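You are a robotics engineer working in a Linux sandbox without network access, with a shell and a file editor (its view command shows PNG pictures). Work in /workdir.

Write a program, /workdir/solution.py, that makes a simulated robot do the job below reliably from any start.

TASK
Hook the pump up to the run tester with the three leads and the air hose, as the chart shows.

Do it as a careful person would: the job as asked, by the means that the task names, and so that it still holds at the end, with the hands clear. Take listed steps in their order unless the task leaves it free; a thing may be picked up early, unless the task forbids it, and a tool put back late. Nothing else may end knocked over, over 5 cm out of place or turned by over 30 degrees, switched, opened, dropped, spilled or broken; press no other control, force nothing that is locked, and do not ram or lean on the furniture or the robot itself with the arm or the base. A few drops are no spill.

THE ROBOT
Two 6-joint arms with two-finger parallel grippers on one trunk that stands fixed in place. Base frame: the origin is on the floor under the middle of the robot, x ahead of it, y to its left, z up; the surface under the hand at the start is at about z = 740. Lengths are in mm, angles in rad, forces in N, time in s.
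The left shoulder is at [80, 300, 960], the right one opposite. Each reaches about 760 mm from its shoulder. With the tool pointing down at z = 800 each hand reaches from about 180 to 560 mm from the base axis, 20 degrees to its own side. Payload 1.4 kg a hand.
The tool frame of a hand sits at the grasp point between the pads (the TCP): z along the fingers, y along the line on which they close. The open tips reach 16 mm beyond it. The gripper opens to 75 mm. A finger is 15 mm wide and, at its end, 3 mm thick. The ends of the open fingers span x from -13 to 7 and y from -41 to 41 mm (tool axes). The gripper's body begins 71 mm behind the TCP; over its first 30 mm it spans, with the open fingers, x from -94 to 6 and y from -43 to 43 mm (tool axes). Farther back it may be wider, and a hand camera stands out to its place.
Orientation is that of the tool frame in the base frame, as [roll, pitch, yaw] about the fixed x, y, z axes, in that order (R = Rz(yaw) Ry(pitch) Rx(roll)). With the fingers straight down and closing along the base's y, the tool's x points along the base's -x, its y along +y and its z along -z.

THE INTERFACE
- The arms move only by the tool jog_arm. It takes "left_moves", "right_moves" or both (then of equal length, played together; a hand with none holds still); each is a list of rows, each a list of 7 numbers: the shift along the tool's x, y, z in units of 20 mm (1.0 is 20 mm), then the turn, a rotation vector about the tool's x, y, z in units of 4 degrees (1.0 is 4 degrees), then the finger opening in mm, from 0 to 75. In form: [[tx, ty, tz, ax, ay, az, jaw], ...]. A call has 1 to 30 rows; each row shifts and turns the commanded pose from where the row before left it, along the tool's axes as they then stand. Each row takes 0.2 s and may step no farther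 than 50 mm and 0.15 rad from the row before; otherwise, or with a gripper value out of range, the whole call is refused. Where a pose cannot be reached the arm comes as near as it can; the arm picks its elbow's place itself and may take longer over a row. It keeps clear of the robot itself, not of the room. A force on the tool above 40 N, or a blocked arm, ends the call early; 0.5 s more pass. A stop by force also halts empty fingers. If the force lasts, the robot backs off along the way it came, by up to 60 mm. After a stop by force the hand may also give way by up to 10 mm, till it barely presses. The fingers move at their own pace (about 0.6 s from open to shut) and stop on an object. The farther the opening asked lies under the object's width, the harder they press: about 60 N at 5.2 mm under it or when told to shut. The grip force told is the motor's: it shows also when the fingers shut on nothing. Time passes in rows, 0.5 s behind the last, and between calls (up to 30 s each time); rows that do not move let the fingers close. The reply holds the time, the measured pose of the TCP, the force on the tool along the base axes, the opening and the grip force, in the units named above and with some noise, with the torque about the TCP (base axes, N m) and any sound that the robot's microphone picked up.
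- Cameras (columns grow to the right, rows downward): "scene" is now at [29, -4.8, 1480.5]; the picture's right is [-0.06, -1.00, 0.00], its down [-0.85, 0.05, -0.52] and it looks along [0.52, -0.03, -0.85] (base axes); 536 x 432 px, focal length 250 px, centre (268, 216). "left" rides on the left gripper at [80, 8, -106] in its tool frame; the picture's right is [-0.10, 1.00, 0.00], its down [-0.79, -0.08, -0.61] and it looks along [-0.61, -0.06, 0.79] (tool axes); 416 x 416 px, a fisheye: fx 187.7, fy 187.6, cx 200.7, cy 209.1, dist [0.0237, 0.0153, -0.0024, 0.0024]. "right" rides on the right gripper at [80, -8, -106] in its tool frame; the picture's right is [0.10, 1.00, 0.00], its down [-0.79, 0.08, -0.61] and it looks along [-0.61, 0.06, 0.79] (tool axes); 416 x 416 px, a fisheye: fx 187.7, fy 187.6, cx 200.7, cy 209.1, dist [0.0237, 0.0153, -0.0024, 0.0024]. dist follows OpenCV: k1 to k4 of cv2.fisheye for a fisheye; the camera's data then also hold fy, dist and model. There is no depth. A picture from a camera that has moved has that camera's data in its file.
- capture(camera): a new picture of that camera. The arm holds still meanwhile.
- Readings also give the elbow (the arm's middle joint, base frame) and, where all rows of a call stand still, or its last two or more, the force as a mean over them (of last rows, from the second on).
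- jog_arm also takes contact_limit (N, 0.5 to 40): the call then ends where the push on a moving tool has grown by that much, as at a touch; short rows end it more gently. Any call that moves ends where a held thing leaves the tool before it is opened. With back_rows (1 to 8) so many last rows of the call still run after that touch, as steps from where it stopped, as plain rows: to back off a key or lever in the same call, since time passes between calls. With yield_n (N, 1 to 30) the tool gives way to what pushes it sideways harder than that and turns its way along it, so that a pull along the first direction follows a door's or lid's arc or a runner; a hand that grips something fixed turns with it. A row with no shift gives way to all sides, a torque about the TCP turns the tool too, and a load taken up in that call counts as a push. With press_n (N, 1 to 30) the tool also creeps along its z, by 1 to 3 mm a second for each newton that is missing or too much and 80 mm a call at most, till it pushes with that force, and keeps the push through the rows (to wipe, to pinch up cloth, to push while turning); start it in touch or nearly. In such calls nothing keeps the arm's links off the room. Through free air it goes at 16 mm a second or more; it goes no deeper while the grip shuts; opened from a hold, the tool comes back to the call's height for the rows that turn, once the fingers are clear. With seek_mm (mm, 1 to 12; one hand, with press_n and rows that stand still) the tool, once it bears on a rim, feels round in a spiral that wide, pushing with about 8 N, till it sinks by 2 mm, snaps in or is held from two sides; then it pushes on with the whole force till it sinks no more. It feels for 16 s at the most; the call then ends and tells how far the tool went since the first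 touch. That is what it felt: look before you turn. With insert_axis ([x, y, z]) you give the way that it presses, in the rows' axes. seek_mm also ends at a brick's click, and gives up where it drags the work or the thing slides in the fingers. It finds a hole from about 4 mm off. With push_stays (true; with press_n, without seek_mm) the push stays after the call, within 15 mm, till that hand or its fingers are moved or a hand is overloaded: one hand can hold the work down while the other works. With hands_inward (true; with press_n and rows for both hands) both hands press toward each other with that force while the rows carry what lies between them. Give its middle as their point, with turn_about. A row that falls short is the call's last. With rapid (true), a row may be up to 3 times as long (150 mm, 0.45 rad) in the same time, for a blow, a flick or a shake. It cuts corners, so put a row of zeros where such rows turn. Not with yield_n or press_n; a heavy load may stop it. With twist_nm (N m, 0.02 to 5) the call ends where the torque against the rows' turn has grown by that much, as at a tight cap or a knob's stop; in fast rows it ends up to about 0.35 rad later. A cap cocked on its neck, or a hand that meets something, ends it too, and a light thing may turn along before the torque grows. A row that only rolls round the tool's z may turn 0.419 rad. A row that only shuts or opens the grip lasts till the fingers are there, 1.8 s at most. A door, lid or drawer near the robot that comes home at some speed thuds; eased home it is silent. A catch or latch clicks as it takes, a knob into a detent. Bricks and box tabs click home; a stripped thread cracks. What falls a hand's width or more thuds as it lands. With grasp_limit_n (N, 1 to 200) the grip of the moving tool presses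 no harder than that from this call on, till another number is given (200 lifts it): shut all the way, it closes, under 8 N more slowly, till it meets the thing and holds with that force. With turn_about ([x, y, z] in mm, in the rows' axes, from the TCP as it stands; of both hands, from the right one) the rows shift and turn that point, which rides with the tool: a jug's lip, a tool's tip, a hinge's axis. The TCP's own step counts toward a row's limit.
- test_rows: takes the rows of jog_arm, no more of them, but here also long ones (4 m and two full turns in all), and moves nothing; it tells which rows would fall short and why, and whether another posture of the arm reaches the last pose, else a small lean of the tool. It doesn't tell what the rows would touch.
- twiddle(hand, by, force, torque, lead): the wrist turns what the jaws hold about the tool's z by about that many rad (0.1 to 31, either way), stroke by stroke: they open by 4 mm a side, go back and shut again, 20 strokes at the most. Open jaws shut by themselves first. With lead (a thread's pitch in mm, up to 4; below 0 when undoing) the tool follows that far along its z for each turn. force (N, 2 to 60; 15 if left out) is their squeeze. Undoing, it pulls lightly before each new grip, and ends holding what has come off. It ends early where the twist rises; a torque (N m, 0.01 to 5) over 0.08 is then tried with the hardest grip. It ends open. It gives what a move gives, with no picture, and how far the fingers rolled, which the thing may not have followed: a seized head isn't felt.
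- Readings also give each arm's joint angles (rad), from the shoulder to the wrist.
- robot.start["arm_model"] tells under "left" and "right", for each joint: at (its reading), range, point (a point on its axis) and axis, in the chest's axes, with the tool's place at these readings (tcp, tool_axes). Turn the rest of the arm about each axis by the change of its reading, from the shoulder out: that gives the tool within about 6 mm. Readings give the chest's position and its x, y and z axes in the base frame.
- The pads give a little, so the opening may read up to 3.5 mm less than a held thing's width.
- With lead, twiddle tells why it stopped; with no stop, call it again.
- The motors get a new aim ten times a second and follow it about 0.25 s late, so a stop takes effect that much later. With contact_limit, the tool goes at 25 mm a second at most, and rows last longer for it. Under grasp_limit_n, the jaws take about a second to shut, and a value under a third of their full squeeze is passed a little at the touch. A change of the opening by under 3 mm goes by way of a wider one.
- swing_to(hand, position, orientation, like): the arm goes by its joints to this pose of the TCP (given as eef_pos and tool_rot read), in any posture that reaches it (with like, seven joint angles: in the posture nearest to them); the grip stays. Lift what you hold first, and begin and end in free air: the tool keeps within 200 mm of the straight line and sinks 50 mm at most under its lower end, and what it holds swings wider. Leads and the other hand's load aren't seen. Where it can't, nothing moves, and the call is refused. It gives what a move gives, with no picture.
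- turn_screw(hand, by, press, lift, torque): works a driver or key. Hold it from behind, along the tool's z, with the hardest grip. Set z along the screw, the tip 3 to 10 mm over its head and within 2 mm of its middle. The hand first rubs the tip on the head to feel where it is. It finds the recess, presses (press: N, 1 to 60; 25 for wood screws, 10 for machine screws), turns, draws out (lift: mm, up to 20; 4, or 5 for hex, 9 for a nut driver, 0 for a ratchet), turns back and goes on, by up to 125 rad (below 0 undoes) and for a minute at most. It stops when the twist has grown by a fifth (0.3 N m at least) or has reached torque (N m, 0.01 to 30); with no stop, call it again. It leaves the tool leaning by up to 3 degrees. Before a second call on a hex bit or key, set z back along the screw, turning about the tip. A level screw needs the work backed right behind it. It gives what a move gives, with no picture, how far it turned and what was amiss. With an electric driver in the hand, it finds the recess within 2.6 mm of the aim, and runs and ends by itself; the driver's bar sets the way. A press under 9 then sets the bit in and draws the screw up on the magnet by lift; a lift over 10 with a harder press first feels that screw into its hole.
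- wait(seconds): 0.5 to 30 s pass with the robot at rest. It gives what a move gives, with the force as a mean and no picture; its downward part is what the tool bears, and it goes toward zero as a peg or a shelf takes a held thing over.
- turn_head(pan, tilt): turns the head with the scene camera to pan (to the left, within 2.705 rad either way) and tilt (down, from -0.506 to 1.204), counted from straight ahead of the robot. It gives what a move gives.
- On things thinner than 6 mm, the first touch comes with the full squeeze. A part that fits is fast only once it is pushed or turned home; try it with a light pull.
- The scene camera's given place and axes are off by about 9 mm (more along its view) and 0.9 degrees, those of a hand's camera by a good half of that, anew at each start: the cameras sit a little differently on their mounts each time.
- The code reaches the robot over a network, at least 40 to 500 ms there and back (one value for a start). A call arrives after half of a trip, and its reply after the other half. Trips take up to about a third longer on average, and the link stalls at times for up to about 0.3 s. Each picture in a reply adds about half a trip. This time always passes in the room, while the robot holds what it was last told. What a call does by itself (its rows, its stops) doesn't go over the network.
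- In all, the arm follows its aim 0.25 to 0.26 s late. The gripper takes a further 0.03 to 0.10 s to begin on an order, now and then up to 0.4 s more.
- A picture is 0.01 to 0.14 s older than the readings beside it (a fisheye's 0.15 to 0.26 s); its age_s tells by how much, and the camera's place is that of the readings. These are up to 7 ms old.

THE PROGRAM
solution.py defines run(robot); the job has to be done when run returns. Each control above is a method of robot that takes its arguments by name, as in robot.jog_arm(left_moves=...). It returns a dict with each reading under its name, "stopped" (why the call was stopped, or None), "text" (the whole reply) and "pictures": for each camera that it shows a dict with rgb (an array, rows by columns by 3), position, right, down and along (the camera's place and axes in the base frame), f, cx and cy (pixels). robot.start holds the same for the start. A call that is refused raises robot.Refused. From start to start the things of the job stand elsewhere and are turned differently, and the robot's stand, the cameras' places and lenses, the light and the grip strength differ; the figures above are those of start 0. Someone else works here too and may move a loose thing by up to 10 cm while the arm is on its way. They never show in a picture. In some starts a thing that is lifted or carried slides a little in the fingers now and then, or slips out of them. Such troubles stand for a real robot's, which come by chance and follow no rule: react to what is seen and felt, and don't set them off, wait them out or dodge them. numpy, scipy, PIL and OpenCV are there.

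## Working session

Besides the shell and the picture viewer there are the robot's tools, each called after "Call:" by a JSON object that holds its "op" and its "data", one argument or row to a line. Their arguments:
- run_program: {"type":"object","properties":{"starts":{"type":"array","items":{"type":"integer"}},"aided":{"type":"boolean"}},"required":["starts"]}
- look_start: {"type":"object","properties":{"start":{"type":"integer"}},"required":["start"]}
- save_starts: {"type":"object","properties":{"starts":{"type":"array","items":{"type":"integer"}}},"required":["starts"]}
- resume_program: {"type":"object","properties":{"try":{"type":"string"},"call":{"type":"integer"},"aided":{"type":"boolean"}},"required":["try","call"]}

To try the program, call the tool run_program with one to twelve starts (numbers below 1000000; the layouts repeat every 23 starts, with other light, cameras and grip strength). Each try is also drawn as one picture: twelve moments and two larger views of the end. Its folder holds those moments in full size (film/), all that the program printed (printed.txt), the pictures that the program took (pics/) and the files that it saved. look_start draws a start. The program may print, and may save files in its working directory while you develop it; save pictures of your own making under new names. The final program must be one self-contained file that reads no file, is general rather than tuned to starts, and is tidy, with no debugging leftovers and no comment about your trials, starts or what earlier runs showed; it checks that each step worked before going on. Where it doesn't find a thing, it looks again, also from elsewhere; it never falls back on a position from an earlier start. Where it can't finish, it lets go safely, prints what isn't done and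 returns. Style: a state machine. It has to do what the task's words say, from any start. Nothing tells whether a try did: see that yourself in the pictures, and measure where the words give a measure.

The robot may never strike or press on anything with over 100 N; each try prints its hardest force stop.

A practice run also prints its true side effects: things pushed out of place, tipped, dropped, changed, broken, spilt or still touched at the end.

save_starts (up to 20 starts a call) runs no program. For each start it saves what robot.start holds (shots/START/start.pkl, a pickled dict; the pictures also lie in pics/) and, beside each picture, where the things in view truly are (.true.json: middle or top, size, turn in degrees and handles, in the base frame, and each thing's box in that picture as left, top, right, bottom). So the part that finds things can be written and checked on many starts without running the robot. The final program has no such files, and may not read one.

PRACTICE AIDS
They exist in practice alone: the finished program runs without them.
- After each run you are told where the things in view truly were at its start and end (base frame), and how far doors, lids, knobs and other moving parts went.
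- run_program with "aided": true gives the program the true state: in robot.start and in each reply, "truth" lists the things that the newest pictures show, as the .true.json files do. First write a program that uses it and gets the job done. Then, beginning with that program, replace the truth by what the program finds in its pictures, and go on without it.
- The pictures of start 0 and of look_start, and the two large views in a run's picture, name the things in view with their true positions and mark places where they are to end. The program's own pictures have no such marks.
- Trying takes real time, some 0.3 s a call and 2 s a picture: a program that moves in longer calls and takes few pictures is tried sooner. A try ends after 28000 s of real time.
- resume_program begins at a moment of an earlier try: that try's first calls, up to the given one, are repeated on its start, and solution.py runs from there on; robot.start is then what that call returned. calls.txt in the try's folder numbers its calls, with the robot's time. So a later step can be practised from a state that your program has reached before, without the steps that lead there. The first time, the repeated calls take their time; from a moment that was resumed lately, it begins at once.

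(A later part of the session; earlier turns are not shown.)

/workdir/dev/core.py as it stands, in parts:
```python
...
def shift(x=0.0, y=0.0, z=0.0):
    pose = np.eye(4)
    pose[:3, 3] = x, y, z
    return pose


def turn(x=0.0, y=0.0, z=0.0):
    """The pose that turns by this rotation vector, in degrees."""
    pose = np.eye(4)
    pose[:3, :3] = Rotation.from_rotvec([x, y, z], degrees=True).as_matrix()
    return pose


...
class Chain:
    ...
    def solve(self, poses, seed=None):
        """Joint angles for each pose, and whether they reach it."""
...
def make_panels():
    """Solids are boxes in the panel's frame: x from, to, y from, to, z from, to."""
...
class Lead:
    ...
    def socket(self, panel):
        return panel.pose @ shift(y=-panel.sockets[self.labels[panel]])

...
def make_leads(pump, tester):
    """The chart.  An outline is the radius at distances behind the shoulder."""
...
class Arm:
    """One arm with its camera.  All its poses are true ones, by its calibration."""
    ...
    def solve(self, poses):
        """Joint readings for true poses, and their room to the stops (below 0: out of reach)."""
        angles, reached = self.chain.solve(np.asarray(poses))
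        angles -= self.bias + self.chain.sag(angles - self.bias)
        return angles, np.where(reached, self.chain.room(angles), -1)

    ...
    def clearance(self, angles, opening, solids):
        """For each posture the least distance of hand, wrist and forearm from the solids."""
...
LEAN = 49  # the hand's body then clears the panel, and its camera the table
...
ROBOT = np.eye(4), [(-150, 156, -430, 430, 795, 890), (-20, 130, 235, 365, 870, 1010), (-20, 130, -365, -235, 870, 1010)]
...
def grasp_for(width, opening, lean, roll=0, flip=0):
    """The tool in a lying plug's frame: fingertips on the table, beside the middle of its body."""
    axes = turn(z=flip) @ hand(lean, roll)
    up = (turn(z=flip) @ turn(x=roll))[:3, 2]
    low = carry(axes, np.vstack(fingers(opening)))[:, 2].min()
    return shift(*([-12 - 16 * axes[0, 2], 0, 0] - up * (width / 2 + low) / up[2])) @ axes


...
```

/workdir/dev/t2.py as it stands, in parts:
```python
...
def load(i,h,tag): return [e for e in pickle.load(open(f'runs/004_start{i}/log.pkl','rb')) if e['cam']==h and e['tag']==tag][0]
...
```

```bash
cd /workdir/dev && cat > t97.py <<'E'
from harness import *
from core import *
import glob
st=pickle.load(open(sorted(glob.glob('/workdir/shots/*/start.pkl'))[0],'rb'))
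class R: start=st
arms=[Arm(R,n) for n in ('left','right')]; P=make_panels(); leads=make_leads(*P); grasp=grasp_for(13,24,LEAN)
np.set_printoptions(precision=2)
for x in (483,533):
  for py in (122,222):
    P[0].pose=shift(x,py+50,800); P[1].pose=shift(x,py-240,802)
    for a in arms:
      for l in leads:
        for p in P:
          base=[ROBOT,*((p.pose,p.solids) for p in P)]
          sol=[(o.socket(p),[(-70,0,-8,8,-8,8)]) for o in leads if o is not l]
          out=[]
          for roll in (0,20,40,55):
            pose=l.socket(p)@turn(x=-a.side*roll)@grasp
            q,room=a.solve([shift(20,0,20)@pose,pose])
            out.append(f"{roll}: room {room[0]:5.2f} clr {a.clearance(q[1:],20,base)[0]:3.0f}/{a.clearance(q[1:],20,sol)[0]:3.0f}")
          print(x,py,a.name[0],l.labels[p].ljust(7),int(l.socket(p)[1,3]),' | '.join(out))
E
python3 t97.py; grep -h "^  left\|^  right" ../runs/03[134]*/out.txt | grep -o "\[[45][0-9][0-9]\.[0-9]* [^]]*\]" | awk '{printf "%d %d\n", substr($1,2)/10+0.5,$2/10}' | sort | uniq -c | head -40
```

```text
483 122 l U1      172 0: room  0.82 clr   7/  2 | 20: room  0.72 clr   7/  6 | 40: room  0.65 clr   7/  6 | 55: room  0.53 clr   7/  7
483 122 l LINE    -154 0: room  0.37 clr   7/ 10 | 20: room  0.95 clr   7/  1 | 40: room  1.05 clr   7/ -3 | 55: room  0.84 clr   7/ -4
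483 122 l U2      144 0: room  0.87 clr   7/  2 | 20: room  0.75 clr   7/ -0 | 40: room  0.66 clr   7/ -7 | 55: room  0.50 clr   7/ -6
483 122 l NEUTRAL -190 0: room -1.00 clr   8/  8 | 20: room  0.70 clr   7/  1 | 40: room  1.03 clr   7/ -3 | 55: room  0.89 clr   7/ -4
483 122 l Z2      116 0: room  0.94 clr   7/  2 | 20: room  0.79 clr   7/ -0 | 40: room  0.69 clr   7/ -7 | 55: room  0.49 clr   7/ -6
483 122 l START   -118 0: room  0.73 clr   7/ 10 | 20: room  1.10 clr   7/ 14 | 40: room  1.08 clr   7/ 14 | 55: room  0.76 clr   7/ 15
483 122 l OUT     84 0: room  1.03 clr   7/  6 | 20: room  0.86 clr   7/ -0 | 40: room  0.73 clr   7/ -5 | 55: room  0.49 clr   7/ -6
483 122 l FLOW    -238 0: room -1.00 clr  27/ -7 | 20: room  0.04 clr   7/ 10 | 40: room  0.79 clr   7/ -1 | 55: room  0.86 clr   7/ -5
483 122 r U1      172 0: room -0.11 clr   7/  2 | 20: room  0.83 clr   7/ -0 | 40: room  1.04 clr   7/ -7 | 55: room  0.88 clr   7/ -6
483 122 r LINE    -154 0: room  0.85 clr   7/ 10 | 20: room  0.74 clr   7/  1 | 40: room  0.65 clr   7/ -3 | 55: room  0.52 clr   7/ -4
483 122 r U2      144 0: room  0.50 clr   7/  2 | 20: room  1.01 clr   7/ -0 | 40: room  1.06 clr   7/ -7 | 55: room  0.81 clr   7/ -6
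483 122 r NEUTRAL -190 0: room  0.79 clr   7/ 10 | 20: room  0.70 clr   7/ 10 | 40: room  0.64 clr   7/ -1 | 55: room  0.56 clr   7/ -5
483 122 r Z2      116 0: room  0.75 clr   7/  2 | 20: room  1.11 clr   7/ -0 | 40: room  1.08 clr   7/ -5 | 55: room  0.75 clr   7/ -6
483 122 r START   -118 0: room  0.94 clr   7/ 10 | 20: room  0.79 clr   7/  1 | 40: room  0.68 clr   7/ -3 | 55: room  0.50 clr   7/ -4
483 122 r OUT     84 0: room  0.92 clr   7/  6 | 20: room  1.14 clr   7/ 10 | 40: room  1.02 clr   7/ 10 | 55: room  0.69 clr   7/ 11
483 122 r FLOW    -238 0: room  0.73 clr   7/ 20 | 20: room  0.68 clr   7/ 26 | 40: room  0.66 clr   7/ 26 | 55: room  0.65 clr   7/ 27
483 222 l U1      272 0: room  0.71 clr   7/  2 | 20: room  0.69 clr   7/  6 | 40: room  0.69 clr   7/  6 | 55: room  0.70 clr   7/  7
483 222 l LINE    -54 0: room  0.94 clr   7/ 10 | 20: room  1.18 clr   7/  1 | 40: room  0.97 clr   7/ -3 | 55: room  0.64 clr   7/ -4
483 222 l U2      244 0: room  0.72 clr   7/  2 | 20: room  0.68 clr   7/ -0 | 40: room  0.66 clr   7/ -7 | 55: room  0.66 clr   7/ -6
483 222 l NEUTRAL -90 0: room  0.91 clr   7/ 10 | 20: room  1.13 clr   7/  1 | 40: room  1.03 clr   7/ -3 | 55: room  0.71 clr   7/ -4
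483 222 l Z2      216 0: room  0.75 clr   7/  2 | 20: room  0.69 clr   7/ -0 | 40: room  0.65 clr   7/ -7 | 55: room  0.60 clr   7/ -6
483 222 l START   -18 0: room  0.98 clr   7/ 10 | 20: room  1.14 clr   7/ 14 | 40: room  0.91 clr   7/ 14 | 55: room  0.59 clr   7/ 15
483 222 l OUT     184 0: room  0.80 clr   7/  6 | 20: room  0.71 clr   7/ -0 | 40: room  0.64 clr   7/ -5 | 55: room  0.54 clr   7/ -6
483 222 l FLOW    -138 0: room  0.55 clr   7/ 20 | 20: room  1.04 clr   7/ 10 | 40: room  1.06 clr   7/ -1 | 55: room  0.81 clr   7/ -5
483 222 r U1      272 0: room -1.00 clr  43/ -7 | 20: room -1.00 clr  19/ -4 | 40: room  0.50 clr   7/ -7 | 55: room  0.79 clr   7/ -6
483 222 r LINE    -54 0: room  1.06 clr   7/ 10 | 20: room  0.93 clr   7/  1 | 40: room  0.78 clr   7/ -3 | 55: room  0.52 clr   7/ -4
483 222 r U2      244 0: room -1.00 clr  33/ -7 | 20: room -1.00 clr   7/ -0 | 40: room  0.75 clr   7/ -7 | 55: room  0.86 clr   7/ -6
483 222 r NEUTRAL -90 0: room  1.01 clr   7/ 10 | 20: room  0.84 clr   7/ 10 | 40: room  0.72 clr   7/ -1 | 55: room  0.50 clr   7/ -5
483 222 r Z2      216 0: room -1.00 clr  19/ -8 | 20: room  0.45 clr   7/ -0 | 40: room  0.94 clr   7/ -5 | 55: room  0.87 clr   7/ -6
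483 222 r START   -18 0: room  1.02 clr   7/ 10 | 20: room  1.03 clr   7/  1 | 40: room  0.86 clr   7/ -3 | 55: room  0.55 clr   7/ -4
483 222 r OUT     184 0: room -1.00 clr   7/  6 | 20: room  0.75 clr   7/ 10 | 40: room  1.03 clr   7/ 10 | 55: room  0.89 clr   7/ 11
483 222 r FLOW    -138 0: room  0.89 clr   7/ 20 | 20: room  0.76 clr   7/ 26 | 40: room  0.67 clr   7/ 26 | 55: room  0.51 clr   7/ 27
533 122 l U1      172 0: room  1.04 clr   7/  2 | 20: room  0.94 clr   7/  6 | 40: room  0.87 clr   7/  6 | 55: room  0.67 clr   7/  7
533 122 l LINE    -154 0: room -1.00 clr   7/ 10 | 20: room  0.68 clr   7/  1 | 40: room  1.04 clr   7/ -3 | 55: room  0.93 clr   7/ -4
533 122 l U2      144 0: room  1.09 clr   7/  2 | 20: room  0.97 clr   7/ -0 | 40: room  0.89 clr   7/ -7 | 55: room  0.65 clr   7/ -6
533 122 l NEUTRAL -190 0: room -1.00 clr  21/ -6 | 20: room  0.33 clr   7/  1 | 40: room  0.84 clr   7/ -3 | 55: room  0.91 clr   7/ -4
533 122 l Z2      116 0: room  1.15 clr   7/  2 | 20: room  1.01 clr   7/ -0 | 40: room  0.90 clr   7/ -7 | 55: room  0.64 clr   7/ -6
533 122 l START   -118 0: room  0.39 clr   7/ 10 | 20: room  0.91 clr   7/ 14 | 40: room  1.12 clr   7/ 14 | 55: room  0.88 clr   7/ 15
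533 122 l OUT     84 0: room  1.15 clr   7/  6 | 20: room  1.07 clr   7/ -0 | 40: room  0.91 clr   7/ -5 | 55: room  0.64 clr   7/ -6
533 122 l FLOW    -238 0: room -1.00 clr  46/ -7 | 20: room -1.00 clr -13/153 | 40: room  0.47 clr   7/ -1 | 55: room  0.75 clr   7/ -5
533 122 r U1      172 0: room -1.00 clr  17/ -6 | 20: room  0.53 clr   7/ -0 | 40: room  0.95 clr   7/ -7 | 55: room  0.92 clr   7/ -6
533 122 r LINE    -154 0: room  1.07 clr   7/ 10 | 20: room  0.96 clr   7/  1 | 40: room  0.88 clr   7/ -3 | 55: room  0.66 clr   7/ -4
533 122 r U2      144 0: room -1.00 clr   7/  2 | 20: room  0.75 clr   7/ -0 | 40: room  1.09 clr   7/ -7 | 55: room  0.93 clr   7/ -6
533 122 r NEUTRAL -190 0: room  1.01 clr   7/ 10 | 20: room  0.93 clr   7/ 10 | 40: room  0.87 clr   7/ -1 | 55: room  0.69 clr   7/ -5
533 122 r Z2      116 0: room  0.42 clr   7/  2 | 20: room  0.93 clr   7/ -0 | 40: room  1.12 clr   7/ -5 | 55: room  0.87 clr   7/ -6
533 122 r START   -118 0: room  1.15 clr   7/ 10 | 20: room  1.01 clr   7/  1 | 40: room  0.91 clr   7/ -3 | 55: room  0.64 clr   7/ -4
533 122 r OUT     84 0: room  0.71 clr   7/  6 | 20: room  1.09 clr   7/ 10 | 40: room  1.12 clr   7/ 10 | 55: room  0.81 clr   7/ 11
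533 122 r FLOW    -238 0: room  0.95 clr   7/ 20 | 20: room  0.91 clr   7/ 26 | 40: room  0.89 clr   7/ 26 | 55: room  0.77 clr   7/ 27
533 222 l U1      272 0: room  0.93 clr   7/  2 | 20: room  0.92 clr   7/  6 | 40: room  0.91 clr   7/  6 | 55: room  0.75 clr   7/  7
533 222 l LINE    -54 0: room  0.90 clr   7/ 10 | 20: room  1.22 clr   7/  1 | 40: room  1.07 clr   7/ -3 | 55: room  0.76 clr   7/ -4
533 222 l U2      244 0: room  0.95 clr   7/  2 | 20: room  0.91 clr   7/ -0 | 40: room  0.89 clr   7/ -7 | 55: room  0.77 clr   7/ -6
533 222 l NEUTRAL -90 0: room  0.66 clr   7/ 10 | 20: room  1.06 clr   7/  1 | 40: room  1.13 clr   7/ -3 | 55: room  0.82 clr   7/ -4
533 222 l Z2      216 0: room  0.97 clr   7/  2 | 20: room  0.91 clr   7/ -0 | 40: room  0.87 clr   7/ -7 | 55: room  0.72 clr   7/ -6
533 222 l START   -18 0: room  1.02 clr   7/ 10 | 20: room  1.28 clr   7/ 14 | 40: room  1.01 clr   7/ 14 | 55: room  0.72 clr   7/ 15
533 222 l OUT     184 0: room  1.02 clr   7/  6 | 20: room  0.93 clr   7/ -0 | 40: room  0.87 clr   7/ -5 | 55: room  0.68 clr   7/ -6
533 222 l FLOW    -138 0: room -0.02 clr   7/ 20 | 20: room  0.79 clr   7/ 10 | 40: room  1.10 clr   7/ -1 | 55: room  0.92 clr   7/ -5
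533 222 r U1      272 0: room -1.00 clr  58/ -2 | 20: room -1.00 clr  34/ -6 | 40: room -1.00 clr   7/ -7 | 55: room  0.47 clr   7/ -6
533 222 r LINE    -54 0: room  1.11 clr   7/ 10 | 20: room  1.14 clr   7/  1 | 40: room  0.94 clr   7/ -3 | 55: room  0.65 clr   7/ -4
533 222 r U2      244 0: room -1.00 clr  48/ -3 | 20: room -1.00 clr  23/ -3 | 40: room  0.41 clr   7/ -7 | 55: room  0.71 clr   7/ -6
533 222 r NEUTRAL -90 0: room  1.16 clr   7/ 10 | 20: room  1.06 clr   7/ 10 | 40: room  0.92 clr   7/ -1 | 55: room  0.64 clr   7/ -5
533 222 r Z2      216 0: room -1.00 clr  38/ -7 | 20: room -1.00 clr   7/ -0 | 40: room  0.67 clr   7/ -5 | 55: room  0.89 clr   7/ -6
533 222 r START   -18 0: room  1.06 clr   7/ 10 | 20: room  1.24 clr   7/  1 | 40: room  0.97 clr   7/ -3 | 55: room  0.68 clr   7/ -4
533 222 r OUT     184 0: room -1.00 clr  20/ 21 | 20: room  0.41 clr   7/ 10 | 40: room  0.88 clr   7/ 10 | 55: room  0.92 clr   7/ 11
533 222 r FLOW    -138 0: room  1.10 clr   7/ 20 | 20: room  0.98 clr   7/ 26 | 40: room  0.89 clr   7/ 26 | 55: room  0.65 clr   7/ 27
      1 47 -6
      1 47 22
      1 48 -6
      2 48 -8
      1 48 22
      2 48 27
      2 49 -2
      1 49 -6
      2 49 20
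      1 49 22
      1 51 -1
      2 51 27
      5 52 -1
      2 52 -6
      2 52 17
      3 52 22
      4 52 27
      2 52 32
      1 53 -1
      3 53 -11
      2 53 -12
      1 53 -2
      1 53 -6
      2 53 16
      1 53 17
      3 53 27
      2 53 28
      5 53 3
      3 53 32
      2 54 -1
      1 54 -2
      2 54 0
      1 54 26
      1 54 27
      2 55 -10
      3 55 18
      1 56 -10
```

```bash
cd /workdir && diff <(cat dev/src_v6/[a-g]*.py) <(cat src/[a-g]*.py); cd dev; python3 t96.py | tail -23
```

```text
315c315
<     def tint(self, hues):
---
>     def tint(self, hues, spread=0.17):
318c318
<         share = np.clip(1.5 * ratio.real - 0.25, 0, 1) * np.clip(2.2 - np.abs(np.angle(ratio)) / 0.17, 0, 1)
---
>         share = np.clip(1.5 * ratio.real - 0.25, 0, 1) * np.clip(2.2 - np.abs(np.angle(ratio)) / spread, 0, 1)
414c414,417
<         """The best match of a plug near a place; a misfit counts less where a cable plainly crosses."""
---
>         """The best match of a plug near a place.
> 
>         A misfit counts less where a cable plainly crosses, and more where the mat shows through, as in a loop.
>         """
438c441,445
<         return scores[best], shift(place.real, place.imag, TABLE + lead.radius) @ turn(z=angle) @ shift(12)
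---
>         core = points[best:best + 1, body > 0.92]
>         cover = self.at(least, core) + 2 * self.at(crossed, core) + self.at(1 - np.float32(self.seen), core)
>         hollow = np.maximum(1 - cover / 0.6, 0).mean()
>         return (scores[best] - 1.5 * min(hollow, 0.12),
>                 shift(place.real, place.imag, TABLE + lead.radius) @ turn(z=angle) @ shift(12))
488c495
<     if lead.tint(hues_of(rgb))[core].mean() < 0.3:
---
>     if lead.tint(hues_of(rgb), 0.27)[core].mean() < 0.3:  # wide, for the mat tinges its underside
810c817
< TETHER = 350
---
> TETHER = 270, 350  # between these distances from its other end, a plug's cable is neither slack nor taut
812c819
< ROBOT = np.eye(4), [(-150, 145, -430, 430, 795, 872), (-20, 130, 235, 365, 870, 1010), (-20, 130, -365, -235, 870, 1010)]
---
> ROBOT = np.eye(4), [(-150, 156, -430, 430, 795, 890), (-20, 130, 235, 365, 870, 1010), (-20, 130, -365, -235, 870, 1010)]
850a858,862
> def slack(lead, span):
>     """The cost of laying a plug this near to where its cable comes from; a thick one then coils up."""
>     return lead.thickness ** 2 / 100 * np.maximum(0, TETHER[0] - span)
> 
> 
885,886c897,899
<     def penalty(self, kind, handle):
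<         return 45 * sum(kind == failed and distance(handle, place) < 40 for failed, place in self.failures)
---
>     def penalty(self, handle, kind=None):
>         """A cost for each grasp, of one kind or of any, that was made here and put no plug home."""
>         return 45 * sum(kind in (failed, None) and distance(handle, place) < 40 for failed, place in self.failures)
889,890c902,904
<         """How far each target is beyond the easy reach of a lead that is plugged in at its other end."""
<         return sum(np.maximum(0, apart(targets, lead.socket(panel)) + overhang - TETHER) for panel in lead.plugged)
---
>         """For each target, the cost of drawing taut, or of coiling, a lead that is plugged in at its other end."""
>         spans = [apart(targets, lead.socket(panel)) + overhang for panel in lead.plugged]
>         return sum(1.5 * np.maximum(0, span - TETHER[1]) + slack(lead, span) for span in spans)
898c912
<                 + 0.04 * apart(SPOTS, plug) + 1.5 * self.tension(lead, SPOTS)
---
>                 + 0.04 * apart(SPOTS, plug) + self.tension(lead, SPOTS)
916c930
<                     + 0.7 * (15 - play) + self.penalty('plug', plug))
---
>                     + 0.7 * (15 - play) + self.penalty(plug, 'plug'))
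922c936
<         costs = (base + self.spots(lead, plug) + 100 * (apart(SPOTS, plug) < 20) + self.penalty('move', plug)
---
>         costs = (base + self.spots(lead, plug) + 100 * (apart(SPOTS, plug) < 20) + self.penalty(plug, 'move')
923a938,939
>         if not lead.plugged:
>             costs += slack(lead, apart(SPOTS, ground.trail(lead, plug)[-1]))
932,933c948,952
<         """Plans that pinch the cable behind a plug and draw the plug out by it."""
<         width, opening, trail, handles = lead.thickness, lead.thickness + 16, ground.trail(lead, plug), []
---
>         """Plans that pinch the cable behind a plug and draw the plug out by it.
> 
>         A thick cable may stand off the table, most of all near its socket, and is then misplaced by a slanting view.
>         """
>         width, opening, trail, handles = lead.thickness, 4 * lead.thickness + 4, ground.trail(lead, plug), []
936c955
<             if apart(middle, plug) > 52 and all(apart(middle, lead.socket(panel)) > 90 for panel in lead.plugged):
---
>             if apart(middle, plug) > 52 and all(apart(middle, lead.socket(panel)) > 21 * width for panel in lead.plugged):
938c957,959
<                 cost = base + 0.1 * apart(middle, plug) + 9 * stray + self.penalty('pull', handle)
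---
>                 _, aside, above = (inv(middle) @ ground.view.pose)[:3, 3]
>                 cost = (base + 0.1 * apart(middle, plug) + 9 * stray + width ** 2 * abs(aside) / above
>                         + self.penalty(handle, 'pull'))
948c969
<                      + 0.5 * np.maximum(0, np.abs(trailing[:, 0] - 375) - 60) + 1.5 * self.tension(lead, targets, length))
---
>                      + 0.5 * np.maximum(0, np.abs(trailing[:, 0] - 375) - 60) + self.tension(lead, targets, length))
983,984c1004,1005
<     MOST_SETBACKS = 24
<     MOST_ROUNDS = 110
---
>     MOST_SETBACKS = 40
>     MOST_ROUNDS = 140
1134c1155
<         """Leads near the panels go first; those that are hemmed in or gave trouble go later."""
---
>         """Leads that are begun, stiff or near the panels go first; those hemmed in or troublesome go later."""
1137,1138c1158,1159
<         return (gap - 450 * (gap < self.APRON) + 100 * hemmed + 60 * lead.setbacks
<                 - 200 * len(lead.plugged) - 100 * (lead is self.lead and self.rounds > 1))
---
>         return (gap - 450 * (gap < self.APRON) + 100 * hemmed + 60 * lead.setbacks - 60 * lead.thickness
>                 - 400 * len(lead.plugged) - 100 * (lead is self.lead and self.rounds > 1))
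1263c1284
<             strayed, _, plug = min(found, key=lambda candidate: candidate[0] - 300 * candidate[1])
---
>             strayed, _, plug = min(found, key=lambda fit: fit[0] - 500 * fit[1] + self.planner.penalty(fit[2]) / 2)
1346,1347c1367,1369
<             self.hold = inv(seat) @ self.hold
<             if not np.isfinite(strain(arm, (self.socket @ self.hold)[None], 13, self.solids()[:3], 2, (0,))[0]):
---
>             seats = np.array([seat, seat @ dip(-rotvec(seat)[1])] if self.misses < 2 else [seat])
>             able = np.isfinite(strain(arm, self.socket @ inv(seats) @ self.hold, 13, self.solids()[:3], 2, (0,)))
>             if not able.any():
1348a1371,1372
>             seat = seats[able.argmax()]
>             self.hold = inv(seat) @ self.hold
1374c1398
<         """Push harder and harder, till the plug snaps home, and ease off."""
---
>         """Push harder and harder, till the plug snaps home, and ease off; hardest only with the pin well in."""
1378,1379c1402,1404
<             slid = self.shoulder()[2] < up - 4
<             if arm.latched or slid or self.bear((self.shoulder()[0] + 2, across, up), force):
---
>             depth, _, height = self.shoulder()
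>             astray = height < up - 4 or (force > 15 and depth < -2.3)
>             if arm.latched or astray or self.bear((depth + 2, across, up), force):
0 [([352.0, -159.0], -3.0), ([396.0, -162.0], -3.0)] [[587.0, 72.0]]
1 [([331.0, 21.0], 12.0), ([374.0, 30.0], 12.0)] [[587.0, 272.0]]
2 [([349.0, -123.0], 13.0), ([392.0, -113.0], 13.0)] []
3 [([462.0, -200.0], -41.0), ([497.0, -227.0], -36.0)] [[587.0, 122.0]]
4 [([289.0, -109.0], -5.0), ([335.0, -114.0], -2.0)] [[537.0, 122.0]]
5 [([339.0, -47.0], 26.0), ([379.0, -27.0], 25.0)] [[587.0, 222.0]]
6 [([342.0, -92.0], 15.0), ([385.0, -78.0], 15.0)] [[537.0, 172.0]]
7 [([464.0, -89.0], 11.0), ([508.0, -80.0], 11.0)] [[587.0, 222.0]]
8 [([349.0, -102.0], 30.0), ([387.0, -80.0], 30.0)] [[537.0, 172.0]]
9 [([406.0, -94.0], -40.0), ([443.0, -120.0], -36.0)] [[537.0, 222.0]]
10 [([329.0, -57.0], 9.0), ([373.0, -51.0], 9.0)] []
11 [([349.0, -54.0], 7.0), ([393.0, -49.0], 7.0)] [[587.0, 222.0]]
12 [([463.0, -157.0], 26.0), ([503.0, -138.0], 26.0)] []
13 [([469.0, -138.0], 0.0), ([513.0, -138.0], 0.0)] [[587.0, 272.0]]
14 [([368.0, 7.0], -18.0), ([410.0, -6.0], -18.0)] [[587.0, 272.0]]
15 [([318.0, -31.0], 1.0), ([363.0, -30.0], 1.0)] [[587.0, 222.0]]
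16 [([336.0, -40.0], -18.0), ([380.0, -51.0], -15.0)] [[537.0, 222.0]]
17 [([340.0, -89.0], -21.0), ([381.0, -105.0], -22.0)] [[537.0, 172.0]]
18 [([362.0, -181.0], -4.0), ([406.0, -184.0], -4.0)] [[587.0, 72.0]]
19 [([472.0, -147.0], -7.0), ([517.0, -148.0], 0.0)] [[587.0, 122.0]]
20 [([351.0, -88.0], 22.0), ([391.0, -71.0], 22.0)] [[537.0, 172.0]]
21 [([362.0, 38.0], -2.0), ([406.0, 36.0], -2.0)] [[587.0, 272.0]]
22 [([444.0, -192.0], 8.0), ([488.0, -186.0], 8.0)] [[587.0, 122.0]]
```

```bash
cd /workdir/dev && python3 t94.py 031 033 034 2>&1 | tail -36 | cut -c1-170; cat t95.py
```

```text
034_start126 300 purple try 5 tilts ['114', '116', '124', '131', '143'] held ['z-4.5/p0'] [('0', '-1.9 -0.2 1.8'), ('9', '2.4 -1.0 4.2'), ('15', '3.8 -0.5 0.5'), ('0', '3
034_start134 579 blue try 1 tilts ['90'] held ['z-1.5/p0'] [('0', '-2.9 0.7 1.6'), ('9', '0.2 1.3 3.8'), ('15', '9.5 1.7 1.2'), ('22', '10.2 2.9 -0.3')] -> OK
[(0, 248, 298), (1, 6, 50), (2, 10, 40), (3, 6, 28), (4, 7, 20), (5, 1, 12), (6, 2, 9), (7, 2, 7)]
817 [-3.068 -1.3    0.3    2.74   4.62  15.404]
(5.2, '033_start100', 737, 'pull', 'air', '-1.   2.1  5.2', ['pick: the fingers shut to 0.0 mm'])
(5.5, '031_start81', 750, 'plug', 'air', ' 7.2 -0.6  5.5', ['measure: the plug sits too far askew'])
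(5.5, '033_start100', 536, 'plug', 'air', '4.6 0.1 5.5', ['pick: the fingers came down on something'])
(5.6, '031_start81', 868, 'plug', 'air', ' 3.1 -1.7  5.6', ['bring: the cable is caught'])
(5.6, '031_start88', 738, 'pull', 'air', '13.7  4.2  5.6', ['pick: the fingers shut to 0.0 mm'])
(5.7, '033_start105', 535, 'pull', 'air', ' 4.1 -2.6  5.7', ['pick: the fingers shut to 0.0 mm'])
(5.9, '033_start100', 280, 'pull', 'air', ' 0.9 -0.1  5.9', ['pick: the fingers shut to 0.1 mm'])
(6.1, '034_start122', 199, 'move', 'air', ' 5.1 -1.2  6.1', [])
(6.2, '031_start91', 646, 'plug', 'blue', ' 6.1 -0.1  6.2', [])
(6.6, '034_start123', 107, 'plug', 'red', ' 9.5 -0.1  6.6', [])
(6.8, '034_start125', 359, 'plug', 'red', '5.3 1.9 6.8', [])
(7.1, '034_start127', 303, 'pull', 'air', ' 4.  -0.8  7.1', [])
(7.9, '031_start72', 418, 'pull', 'blue', ' 6.5 -1.8  7.9', [])
(8.3, '034_start126', 429, 'pull', 'purple', '7.9 3.5 8.3', ['lay_down: the cable is caught'])
(8.4, '031_start88', 658, 'plug', 'air', ' 4.7 -1.2  8.4', ['bring: the cable is caught', 'lay_down: the cable is caught'])
(8.6, '033_start100', 109, 'plug', 'red', '10.8 -0.4  8.6', ['measure: the plug sits too far askew'])
(8.7, '031_start88', 584, 'move', 'blue', ' 4.6 -0.7  8.7', ['pick: the fingers came down on something'])
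(9.6, '033_start104', 768, 'move', 'air', ' 3.4 -1.7  9.6', [])
(10.0, '033_start104', 77, 'plug', 'purple', '-16.   -6.7  10. ', [])
(11.7, '031_start91', 466, 'pull', 'blue', '-0.8  3.8 11.7', ['pick: the fingers came down on something'])
(11.8, '031_start91', 451, 'pull', 'blue', ' 2.2  2.9 11.8', ['pick: the fingers came down on something'])
(13.1, '033_start104', 432, 'move', 'air', ' 1.6  0.9 13.1', ['pick: the fingers came down on something'])
(14.9, '033_start104', 421, 'move', 'air', ' 1.1  2.2 14.9', ['pick: the fingers came down on something'])
(15.5, '033_start100', 319, 'move', 'blue', ' 2.7 -0.8 15.5', ['pick: the fingers came down on something'])
(15.6, '033_start104', 685, 'move', 'air', ' 3.4  2.1 15.6', ['pick: the fingers came down on something'])
(16.9, '033_start104', 598, 'move', 'air', ' 3.3 -0.  16.9', ['pick: the fingers came down on something'])
(17.5, '034_start126', 464, 'pull', 'purple', ' 0.8  2.3 17.5', ['pick: the fingers shut to 6.1 mm'])
(18.7, '033_start104', 651, 'move', 'air', ' 3.3  0.8 18.7', ['pick: the fingers came down on something'])
(19.7, '033_start104', 615, 'move', 'air', ' 4.1  0.4 19.7', ['pick: the fingers came down on something'])
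(20.0, '033_start104', 633, 'move', 'air', ' 2.8  1.  20. ', ['pick: the fingers came down on something'])
(20.8, '033_start104', 668, 'move', 'air', ' 3.6  0.3 20.8', ['pick: the fingers came down on something'])
(34.6, '033_start100', 307, 'move', 'blue', ' 2.6 -1.1 34.6', ['pick: the fingers came down on something'])
from t87 import *
import os
rows=[]
for a in sys.argv[1:]:
  for d in sorted(glob.glob(f'/workdir/runs/{a}*')):
    if not os.path.exists(d+'/out.txt'): continue
    for r in rounds(d):
        b=r['blk']
        if '126' in d and r['n']>470: break
        if '== enter' not in b: continue
        m=b.split('== measure')[1]
        h=re.findall(r'held z(\S+)/p(\S+)',m); t=re.search(r'socket.*tilt (\d+)',m); t0=re.search(r'tilt (\d+)',b)
        if not t or len(h)!=1: continue
        bs=np.array(re.findall(r'\] \d+ -> \[(\S+) (\S+) (\S+)',m),float)
        if not len(bs): continue
        rows.append((r['lead']=='air',float(h[0][0]),int(t[1])-90,int(t0[1])-90,b.count('== enter') if r['ok'] else 10,*bs[0]))
X=np.array(rows,float); np.set_printoptions(suppress=True,linewidth=200,precision=1)
for h in (0,1):
    S=X[X[:,0]==h]; print('hose' if h else 'lead'); b=[-90,-20,-14,-9,-5,-2,2,5,9,14,90]
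    for lo,hi in zip(b,b[1:]):
        m=(S[:,2]>=lo)&(S[:,2]<hi)
        if m.any(): print(f' tilt<{hi}',m.sum(),'z',np.percentile(S[m,1],[10,50,90]),'lying',np.percentile(S[m,3],[10,50,90]),'tries',np.bincount(S[m,4].astype(int),minlength=11)[1:])
```

```bash
cd /workdir/dev && python3 t95.py 02 03; grep -h "settled" ../runs/03[134]*/out.txt | sed 's/.*\[//' | awk '{print int($1)}' | sort -n | uniq -c | head -8; python3 t94.py 02 03 2>&1 | head -18 | sed 's/held.*->/->/' 
```

```text
lead
 tilt<-20 4 z [2.7 3.2 3.4] lying [-26.  -24.  -21.3] tries [0 0 0 0 0 0 0 0 0 4]
 tilt<-14 9 z [2.9 3.2 6. ] lying [-23.2 -20.  -18. ] tries [0 1 0 1 5 0 0 0 0 2]
 tilt<-9 7 z [1.1 2.  3.8] lying [-25.6 -20.  -13.8] tries [0 1 2 3 1 0 0 0 0 0]
 tilt<-5 9 z [-0.8  0.8  1.5] lying [-18.4  -8.   -5.8] tries [1 2 3 1 0 0 0 0 0 2]
 tilt<-2 9 z [-1.6 -0.8  0. ] lying [-5.6 -4.  -1.6] tries [9 0 0 0 0 0 0 0 0 0]
 tilt<2 333 z [-2.5 -1.5 -1. ] lying [0. 0. 0.] tries [316  11   1   0   2   0   0   0   0   3]
 tilt<5 37 z [-2.2 -1.2 -0. ] lying [0. 0. 4.] tries [36  0  0  0  1  0  0  0  0  0]
 tilt<9 7 z [-1.8 -1.2  0.4] lying [6.6 8.  8.4] tries [2 0 1 1 0 2 1 0 0 0]
 tilt<14 2 z [-3.5 -2.4 -1.3] lying [3.4 5.  6.6] tries [0 0 0 0 0 0 1 0 0 1]
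 tilt<90 3 z [-2.7 -2.5 -1.5] lying [-7.2  0.   0. ] tries [0 0 0 0 0 0 0 0 0 3]
hose
 tilt<-20 3 z [1.2 1.2 2.2] lying [-28.2 -25.  -23.4] tries [0 0 0 0 1 0 0 0 0 2]
 tilt<-14 8 z [-1.1  0.8  3.5] lying [-27. -19. -19.] tries [0 1 0 1 2 0 1 0 0 3]
 tilt<-9 7 z [0.1 1.  2.8] lying [-17. -13. -10.] tries [0 0 4 0 1 0 0 0 0 2]
 tilt<-5 3 z [-2.1 -1.5 -0.3] lying [-15.6 -10.   -7.6] tries [1 0 2 0 0 0 0 0 0 0]
 tilt<-2 9 z [-1.8 -0.8  0.1] lying [-12.6  -5.   -2. ] tries [6 1 1 0 0 0 0 0 0 1]
 tilt<2 140 z [-3.2 -2.4 -1.5] lying [0. 0. 0.] tries [129   2   1   0   1   1   0   0   0   6]
 tilt<5 4 z [-2.1 -1.6 -0.6] lying [-13.1   4.    5. ] tries [3 0 0 0 0 0 0 1 0 0]
 tilt<9 4 z [-2.9 -2.3  1.9] lying [-11.8   6.    7.7] tries [1 0 0 0 0 0 0 1 0 2]
      1 -29
      1 -28
      2 -26
      9 -25
    119 -24
    367 -23
    271 -22
     34 -21
028_start15 107 purple try 1 tilts ['85'] -> OK
029_start35 118 purple try 1 tilts ['90'] -> miss
029_start40 284 air try 1 tilts ['84'] -> OK
029_start42 155 air try 3 tilts ['76', '76', '82'] -> OK
031_start82 125 air try 3 tilts ['70', '71', '77'] -> miss
031_start84 234 blue try 2 tilts ['78', '79'] -> OK
031_start88 263 air try 3 tilts ['65', '66', '72'] -> DROP
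031_start88 605 blue try 1 tilts ['95'] -> OK
031_start91 136 air try 2 tilts ['72', '73'] -> miss
032_start35 316 air try 2 tilts ['75', '76'] -> OK
032_start7 253 air try 3 tilts ['77', '78', '84'] -> OK
032_start82 80 air try 1 tilts ['85'] -> OK
033_start100 910 air try 1 tilts ['89'] -> miss
033_start100 1216 air try 1 tilts ['91'] -> miss
033_start103 305 air try 1 tilts ['80'] -> miss
033_start107 430 red try 1 tilts ['91'] -> miss
034_start126 300 purple try 5 tilts ['114', '116', '124', '131', '143'] -> DROP
034_start134 579 blue try 1 tilts ['90'] -> OK
```

```bash
cd /workdir/dev && grep -n -B7 -A1 "came down" ../runs/034_start127/out.txt | cut -c1-170 | head -60; cat > t98.py <<'E'
from t87 import *
import os,pickle
for a in sys.argv[1:]:
  for d in sorted(glob.glob(f'/workdir/runs/{a}*')):
    if not os.path.exists(d+'/calls.pkl'): continue
    st,calls=pickle.load(open(d+'/calls.pkl','rb'))
    txt=open(d+'/out.txt').read()
    for m in re.finditer(r'plan (\w+) (\w+) cost[^\n]*\n(?:[^\n]*\n)?== pick #(\d+)[^\n]*\n((?:   came[^\n]*\n)+)  touch \[([^\]]*)\][^\n]*\npick: the fingers came down on something\n== get_clear #(\d+)',txt):
        n=int(m[6]); arm=m[2]
        print(d[-12:],n,m[1],m[5].split()[2],end=' ')
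        for c in calls[n-3:n]:
            r=c[-1] if isinstance(c[-1],dict) else c[2]
            print('| z %.1f F'%r[arm+'_eef_pos'][2],r[arm+'_force'],end=' ')
        print()
E
python3 t98.py 031 033 034 | cut -c1-200 | head -60
```

```text
30-== pick #80 t=182 real=115 purple lead
31-   came [-2.4 -2.8  0.2]
32-   came [2.2 1.4 3.8]
33-   came [-6.8 -3.  -5.7]
34-   < 86 jog_arm {'contact_limit': 7} ["stopped in row 2 (left hand): the force on the tool changed by as much as was asked; the commanded pose now lies on the row's li
35-   < 87 jog_arm {'contact_limit': 7} ["stopped in row 2 (left hand): the force on the tool changed by as much as was asked; the commanded pose now lies on the row's li
36-  touch [-3.  -1.1 13.7] [ 0.7 -0.  -0.4]
37:pick: the fingers came down on something
38-== get_clear #87 t=204 real=123 purple lead
--
42-  plan move left cost 49 plug [566.7 382.3 746.5 | -76.0 0.0 0.0] open 27.0 lean 20 gx -17.5 -> [422.0 245.0 746.5 | 60.0 0.0 0.0]
43-   true d [11.2  0.1 -0.5] z 746.0 yaw 14.0 tilt 90
44-== pick #92 t=217 real=130 purple lead
45-   came [-0.4 -1.3  0.8]
46-   < 95 jog_arm {'contact_limit': 7} ["stopped in row 2 (left hand): the force on the tool changed by as much as was asked; the commanded pose now lies on the row's li
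47-   < 96 jog_arm {'contact_limit': 7} ["stopped in row 2 (left hand): the force on the tool changed by as much as was asked; the commanded pose now lies on the row's li
48-  touch [-2.1 -2.8 15.3] [-0.6  0.3  0.1]
49:pick: the fingers came down on something
50-== get_clear #96 t=226 real=133 purple lead
--
56-== pick #101 t=236 real=140 purple lead
57-   came [-15.6  -7.2   1.1]
58-   came [11.7  4.1 -3.1]
59-   came [0.1 0.9 9.4]
60-   < 107 jog_arm {'contact_limit': 7} ["stopped in row 4 (left hand): the force on the tool changed by as much as was asked; the commanded pose now lies on the row's l
61-   < 108 jog_arm {'contact_limit': 7} ["stopped in row 3 (left hand): the force on the tool changed by as much as was asked; the commanded pose now lies on the row's l
62-  touch [-4.4 -3.3 11.9] [ 0.8 -0.4 -0.8]
63:pick: the fingers came down on something
64-== get_clear #108 t=259 real=149 purple lead
--
89-   true d [11.2 -0.5 -0.5] z 746.0 yaw 14.0 tilt 90
90-== pick #133 t=317 real=186 purple lead
91-   came [-1.3 -2.4  0.5]
92-   came [0.6 0.5 2.5]
93-   < 137 jog_arm {'contact_limit': 7} ["stopped in row 4 (left hand): the force on the tool changed by as much as was asked; the commanded pose now lies on the row's l
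94-   < 138 jog_arm {'contact_limit': 7} ["stopped in row 2 (left hand): the force on the tool changed by as much as was asked; the commanded pose now lies on the row's l
95-  touch [-0.5 -1.1  9.3] [-0.3 -0.1  0.1]
96:pick: the fingers came down on something
97-== get_clear #138 t=329 real=190 purple lead
--
179-  plan pull right cost 204 plug [314.5 -271.9 743.5 | 122.8 0.0 0.0] open 32.0 lean 0 gx -12.0 -> [366.0 -385.0 743.5 | 122.8 0.0 0.0]
180-== pick #229 t=571 real=364 air hose
181-   came [ 0.1 -2.8 -1.1]
182-   came [0.1 0.3 1.8]
183-   < 233 jog_arm {'contact_limit': 7} ["stopped in row 6 (right hand): the force on the tool changed by as much as was asked; the commanded pose now lies on the row's
184-   < 234 jog_arm {'contact_limit': 7} ["stopped in row 4 (right hand): the force on the tool changed by as much as was asked; the commanded pose now lies on the row's
185-  touch [-0.9  0.6  7.8] [-0.  0. -0.]
186:pick: the fingers came down on something
187-== get_clear #234 t=587 real=372 air hose
```

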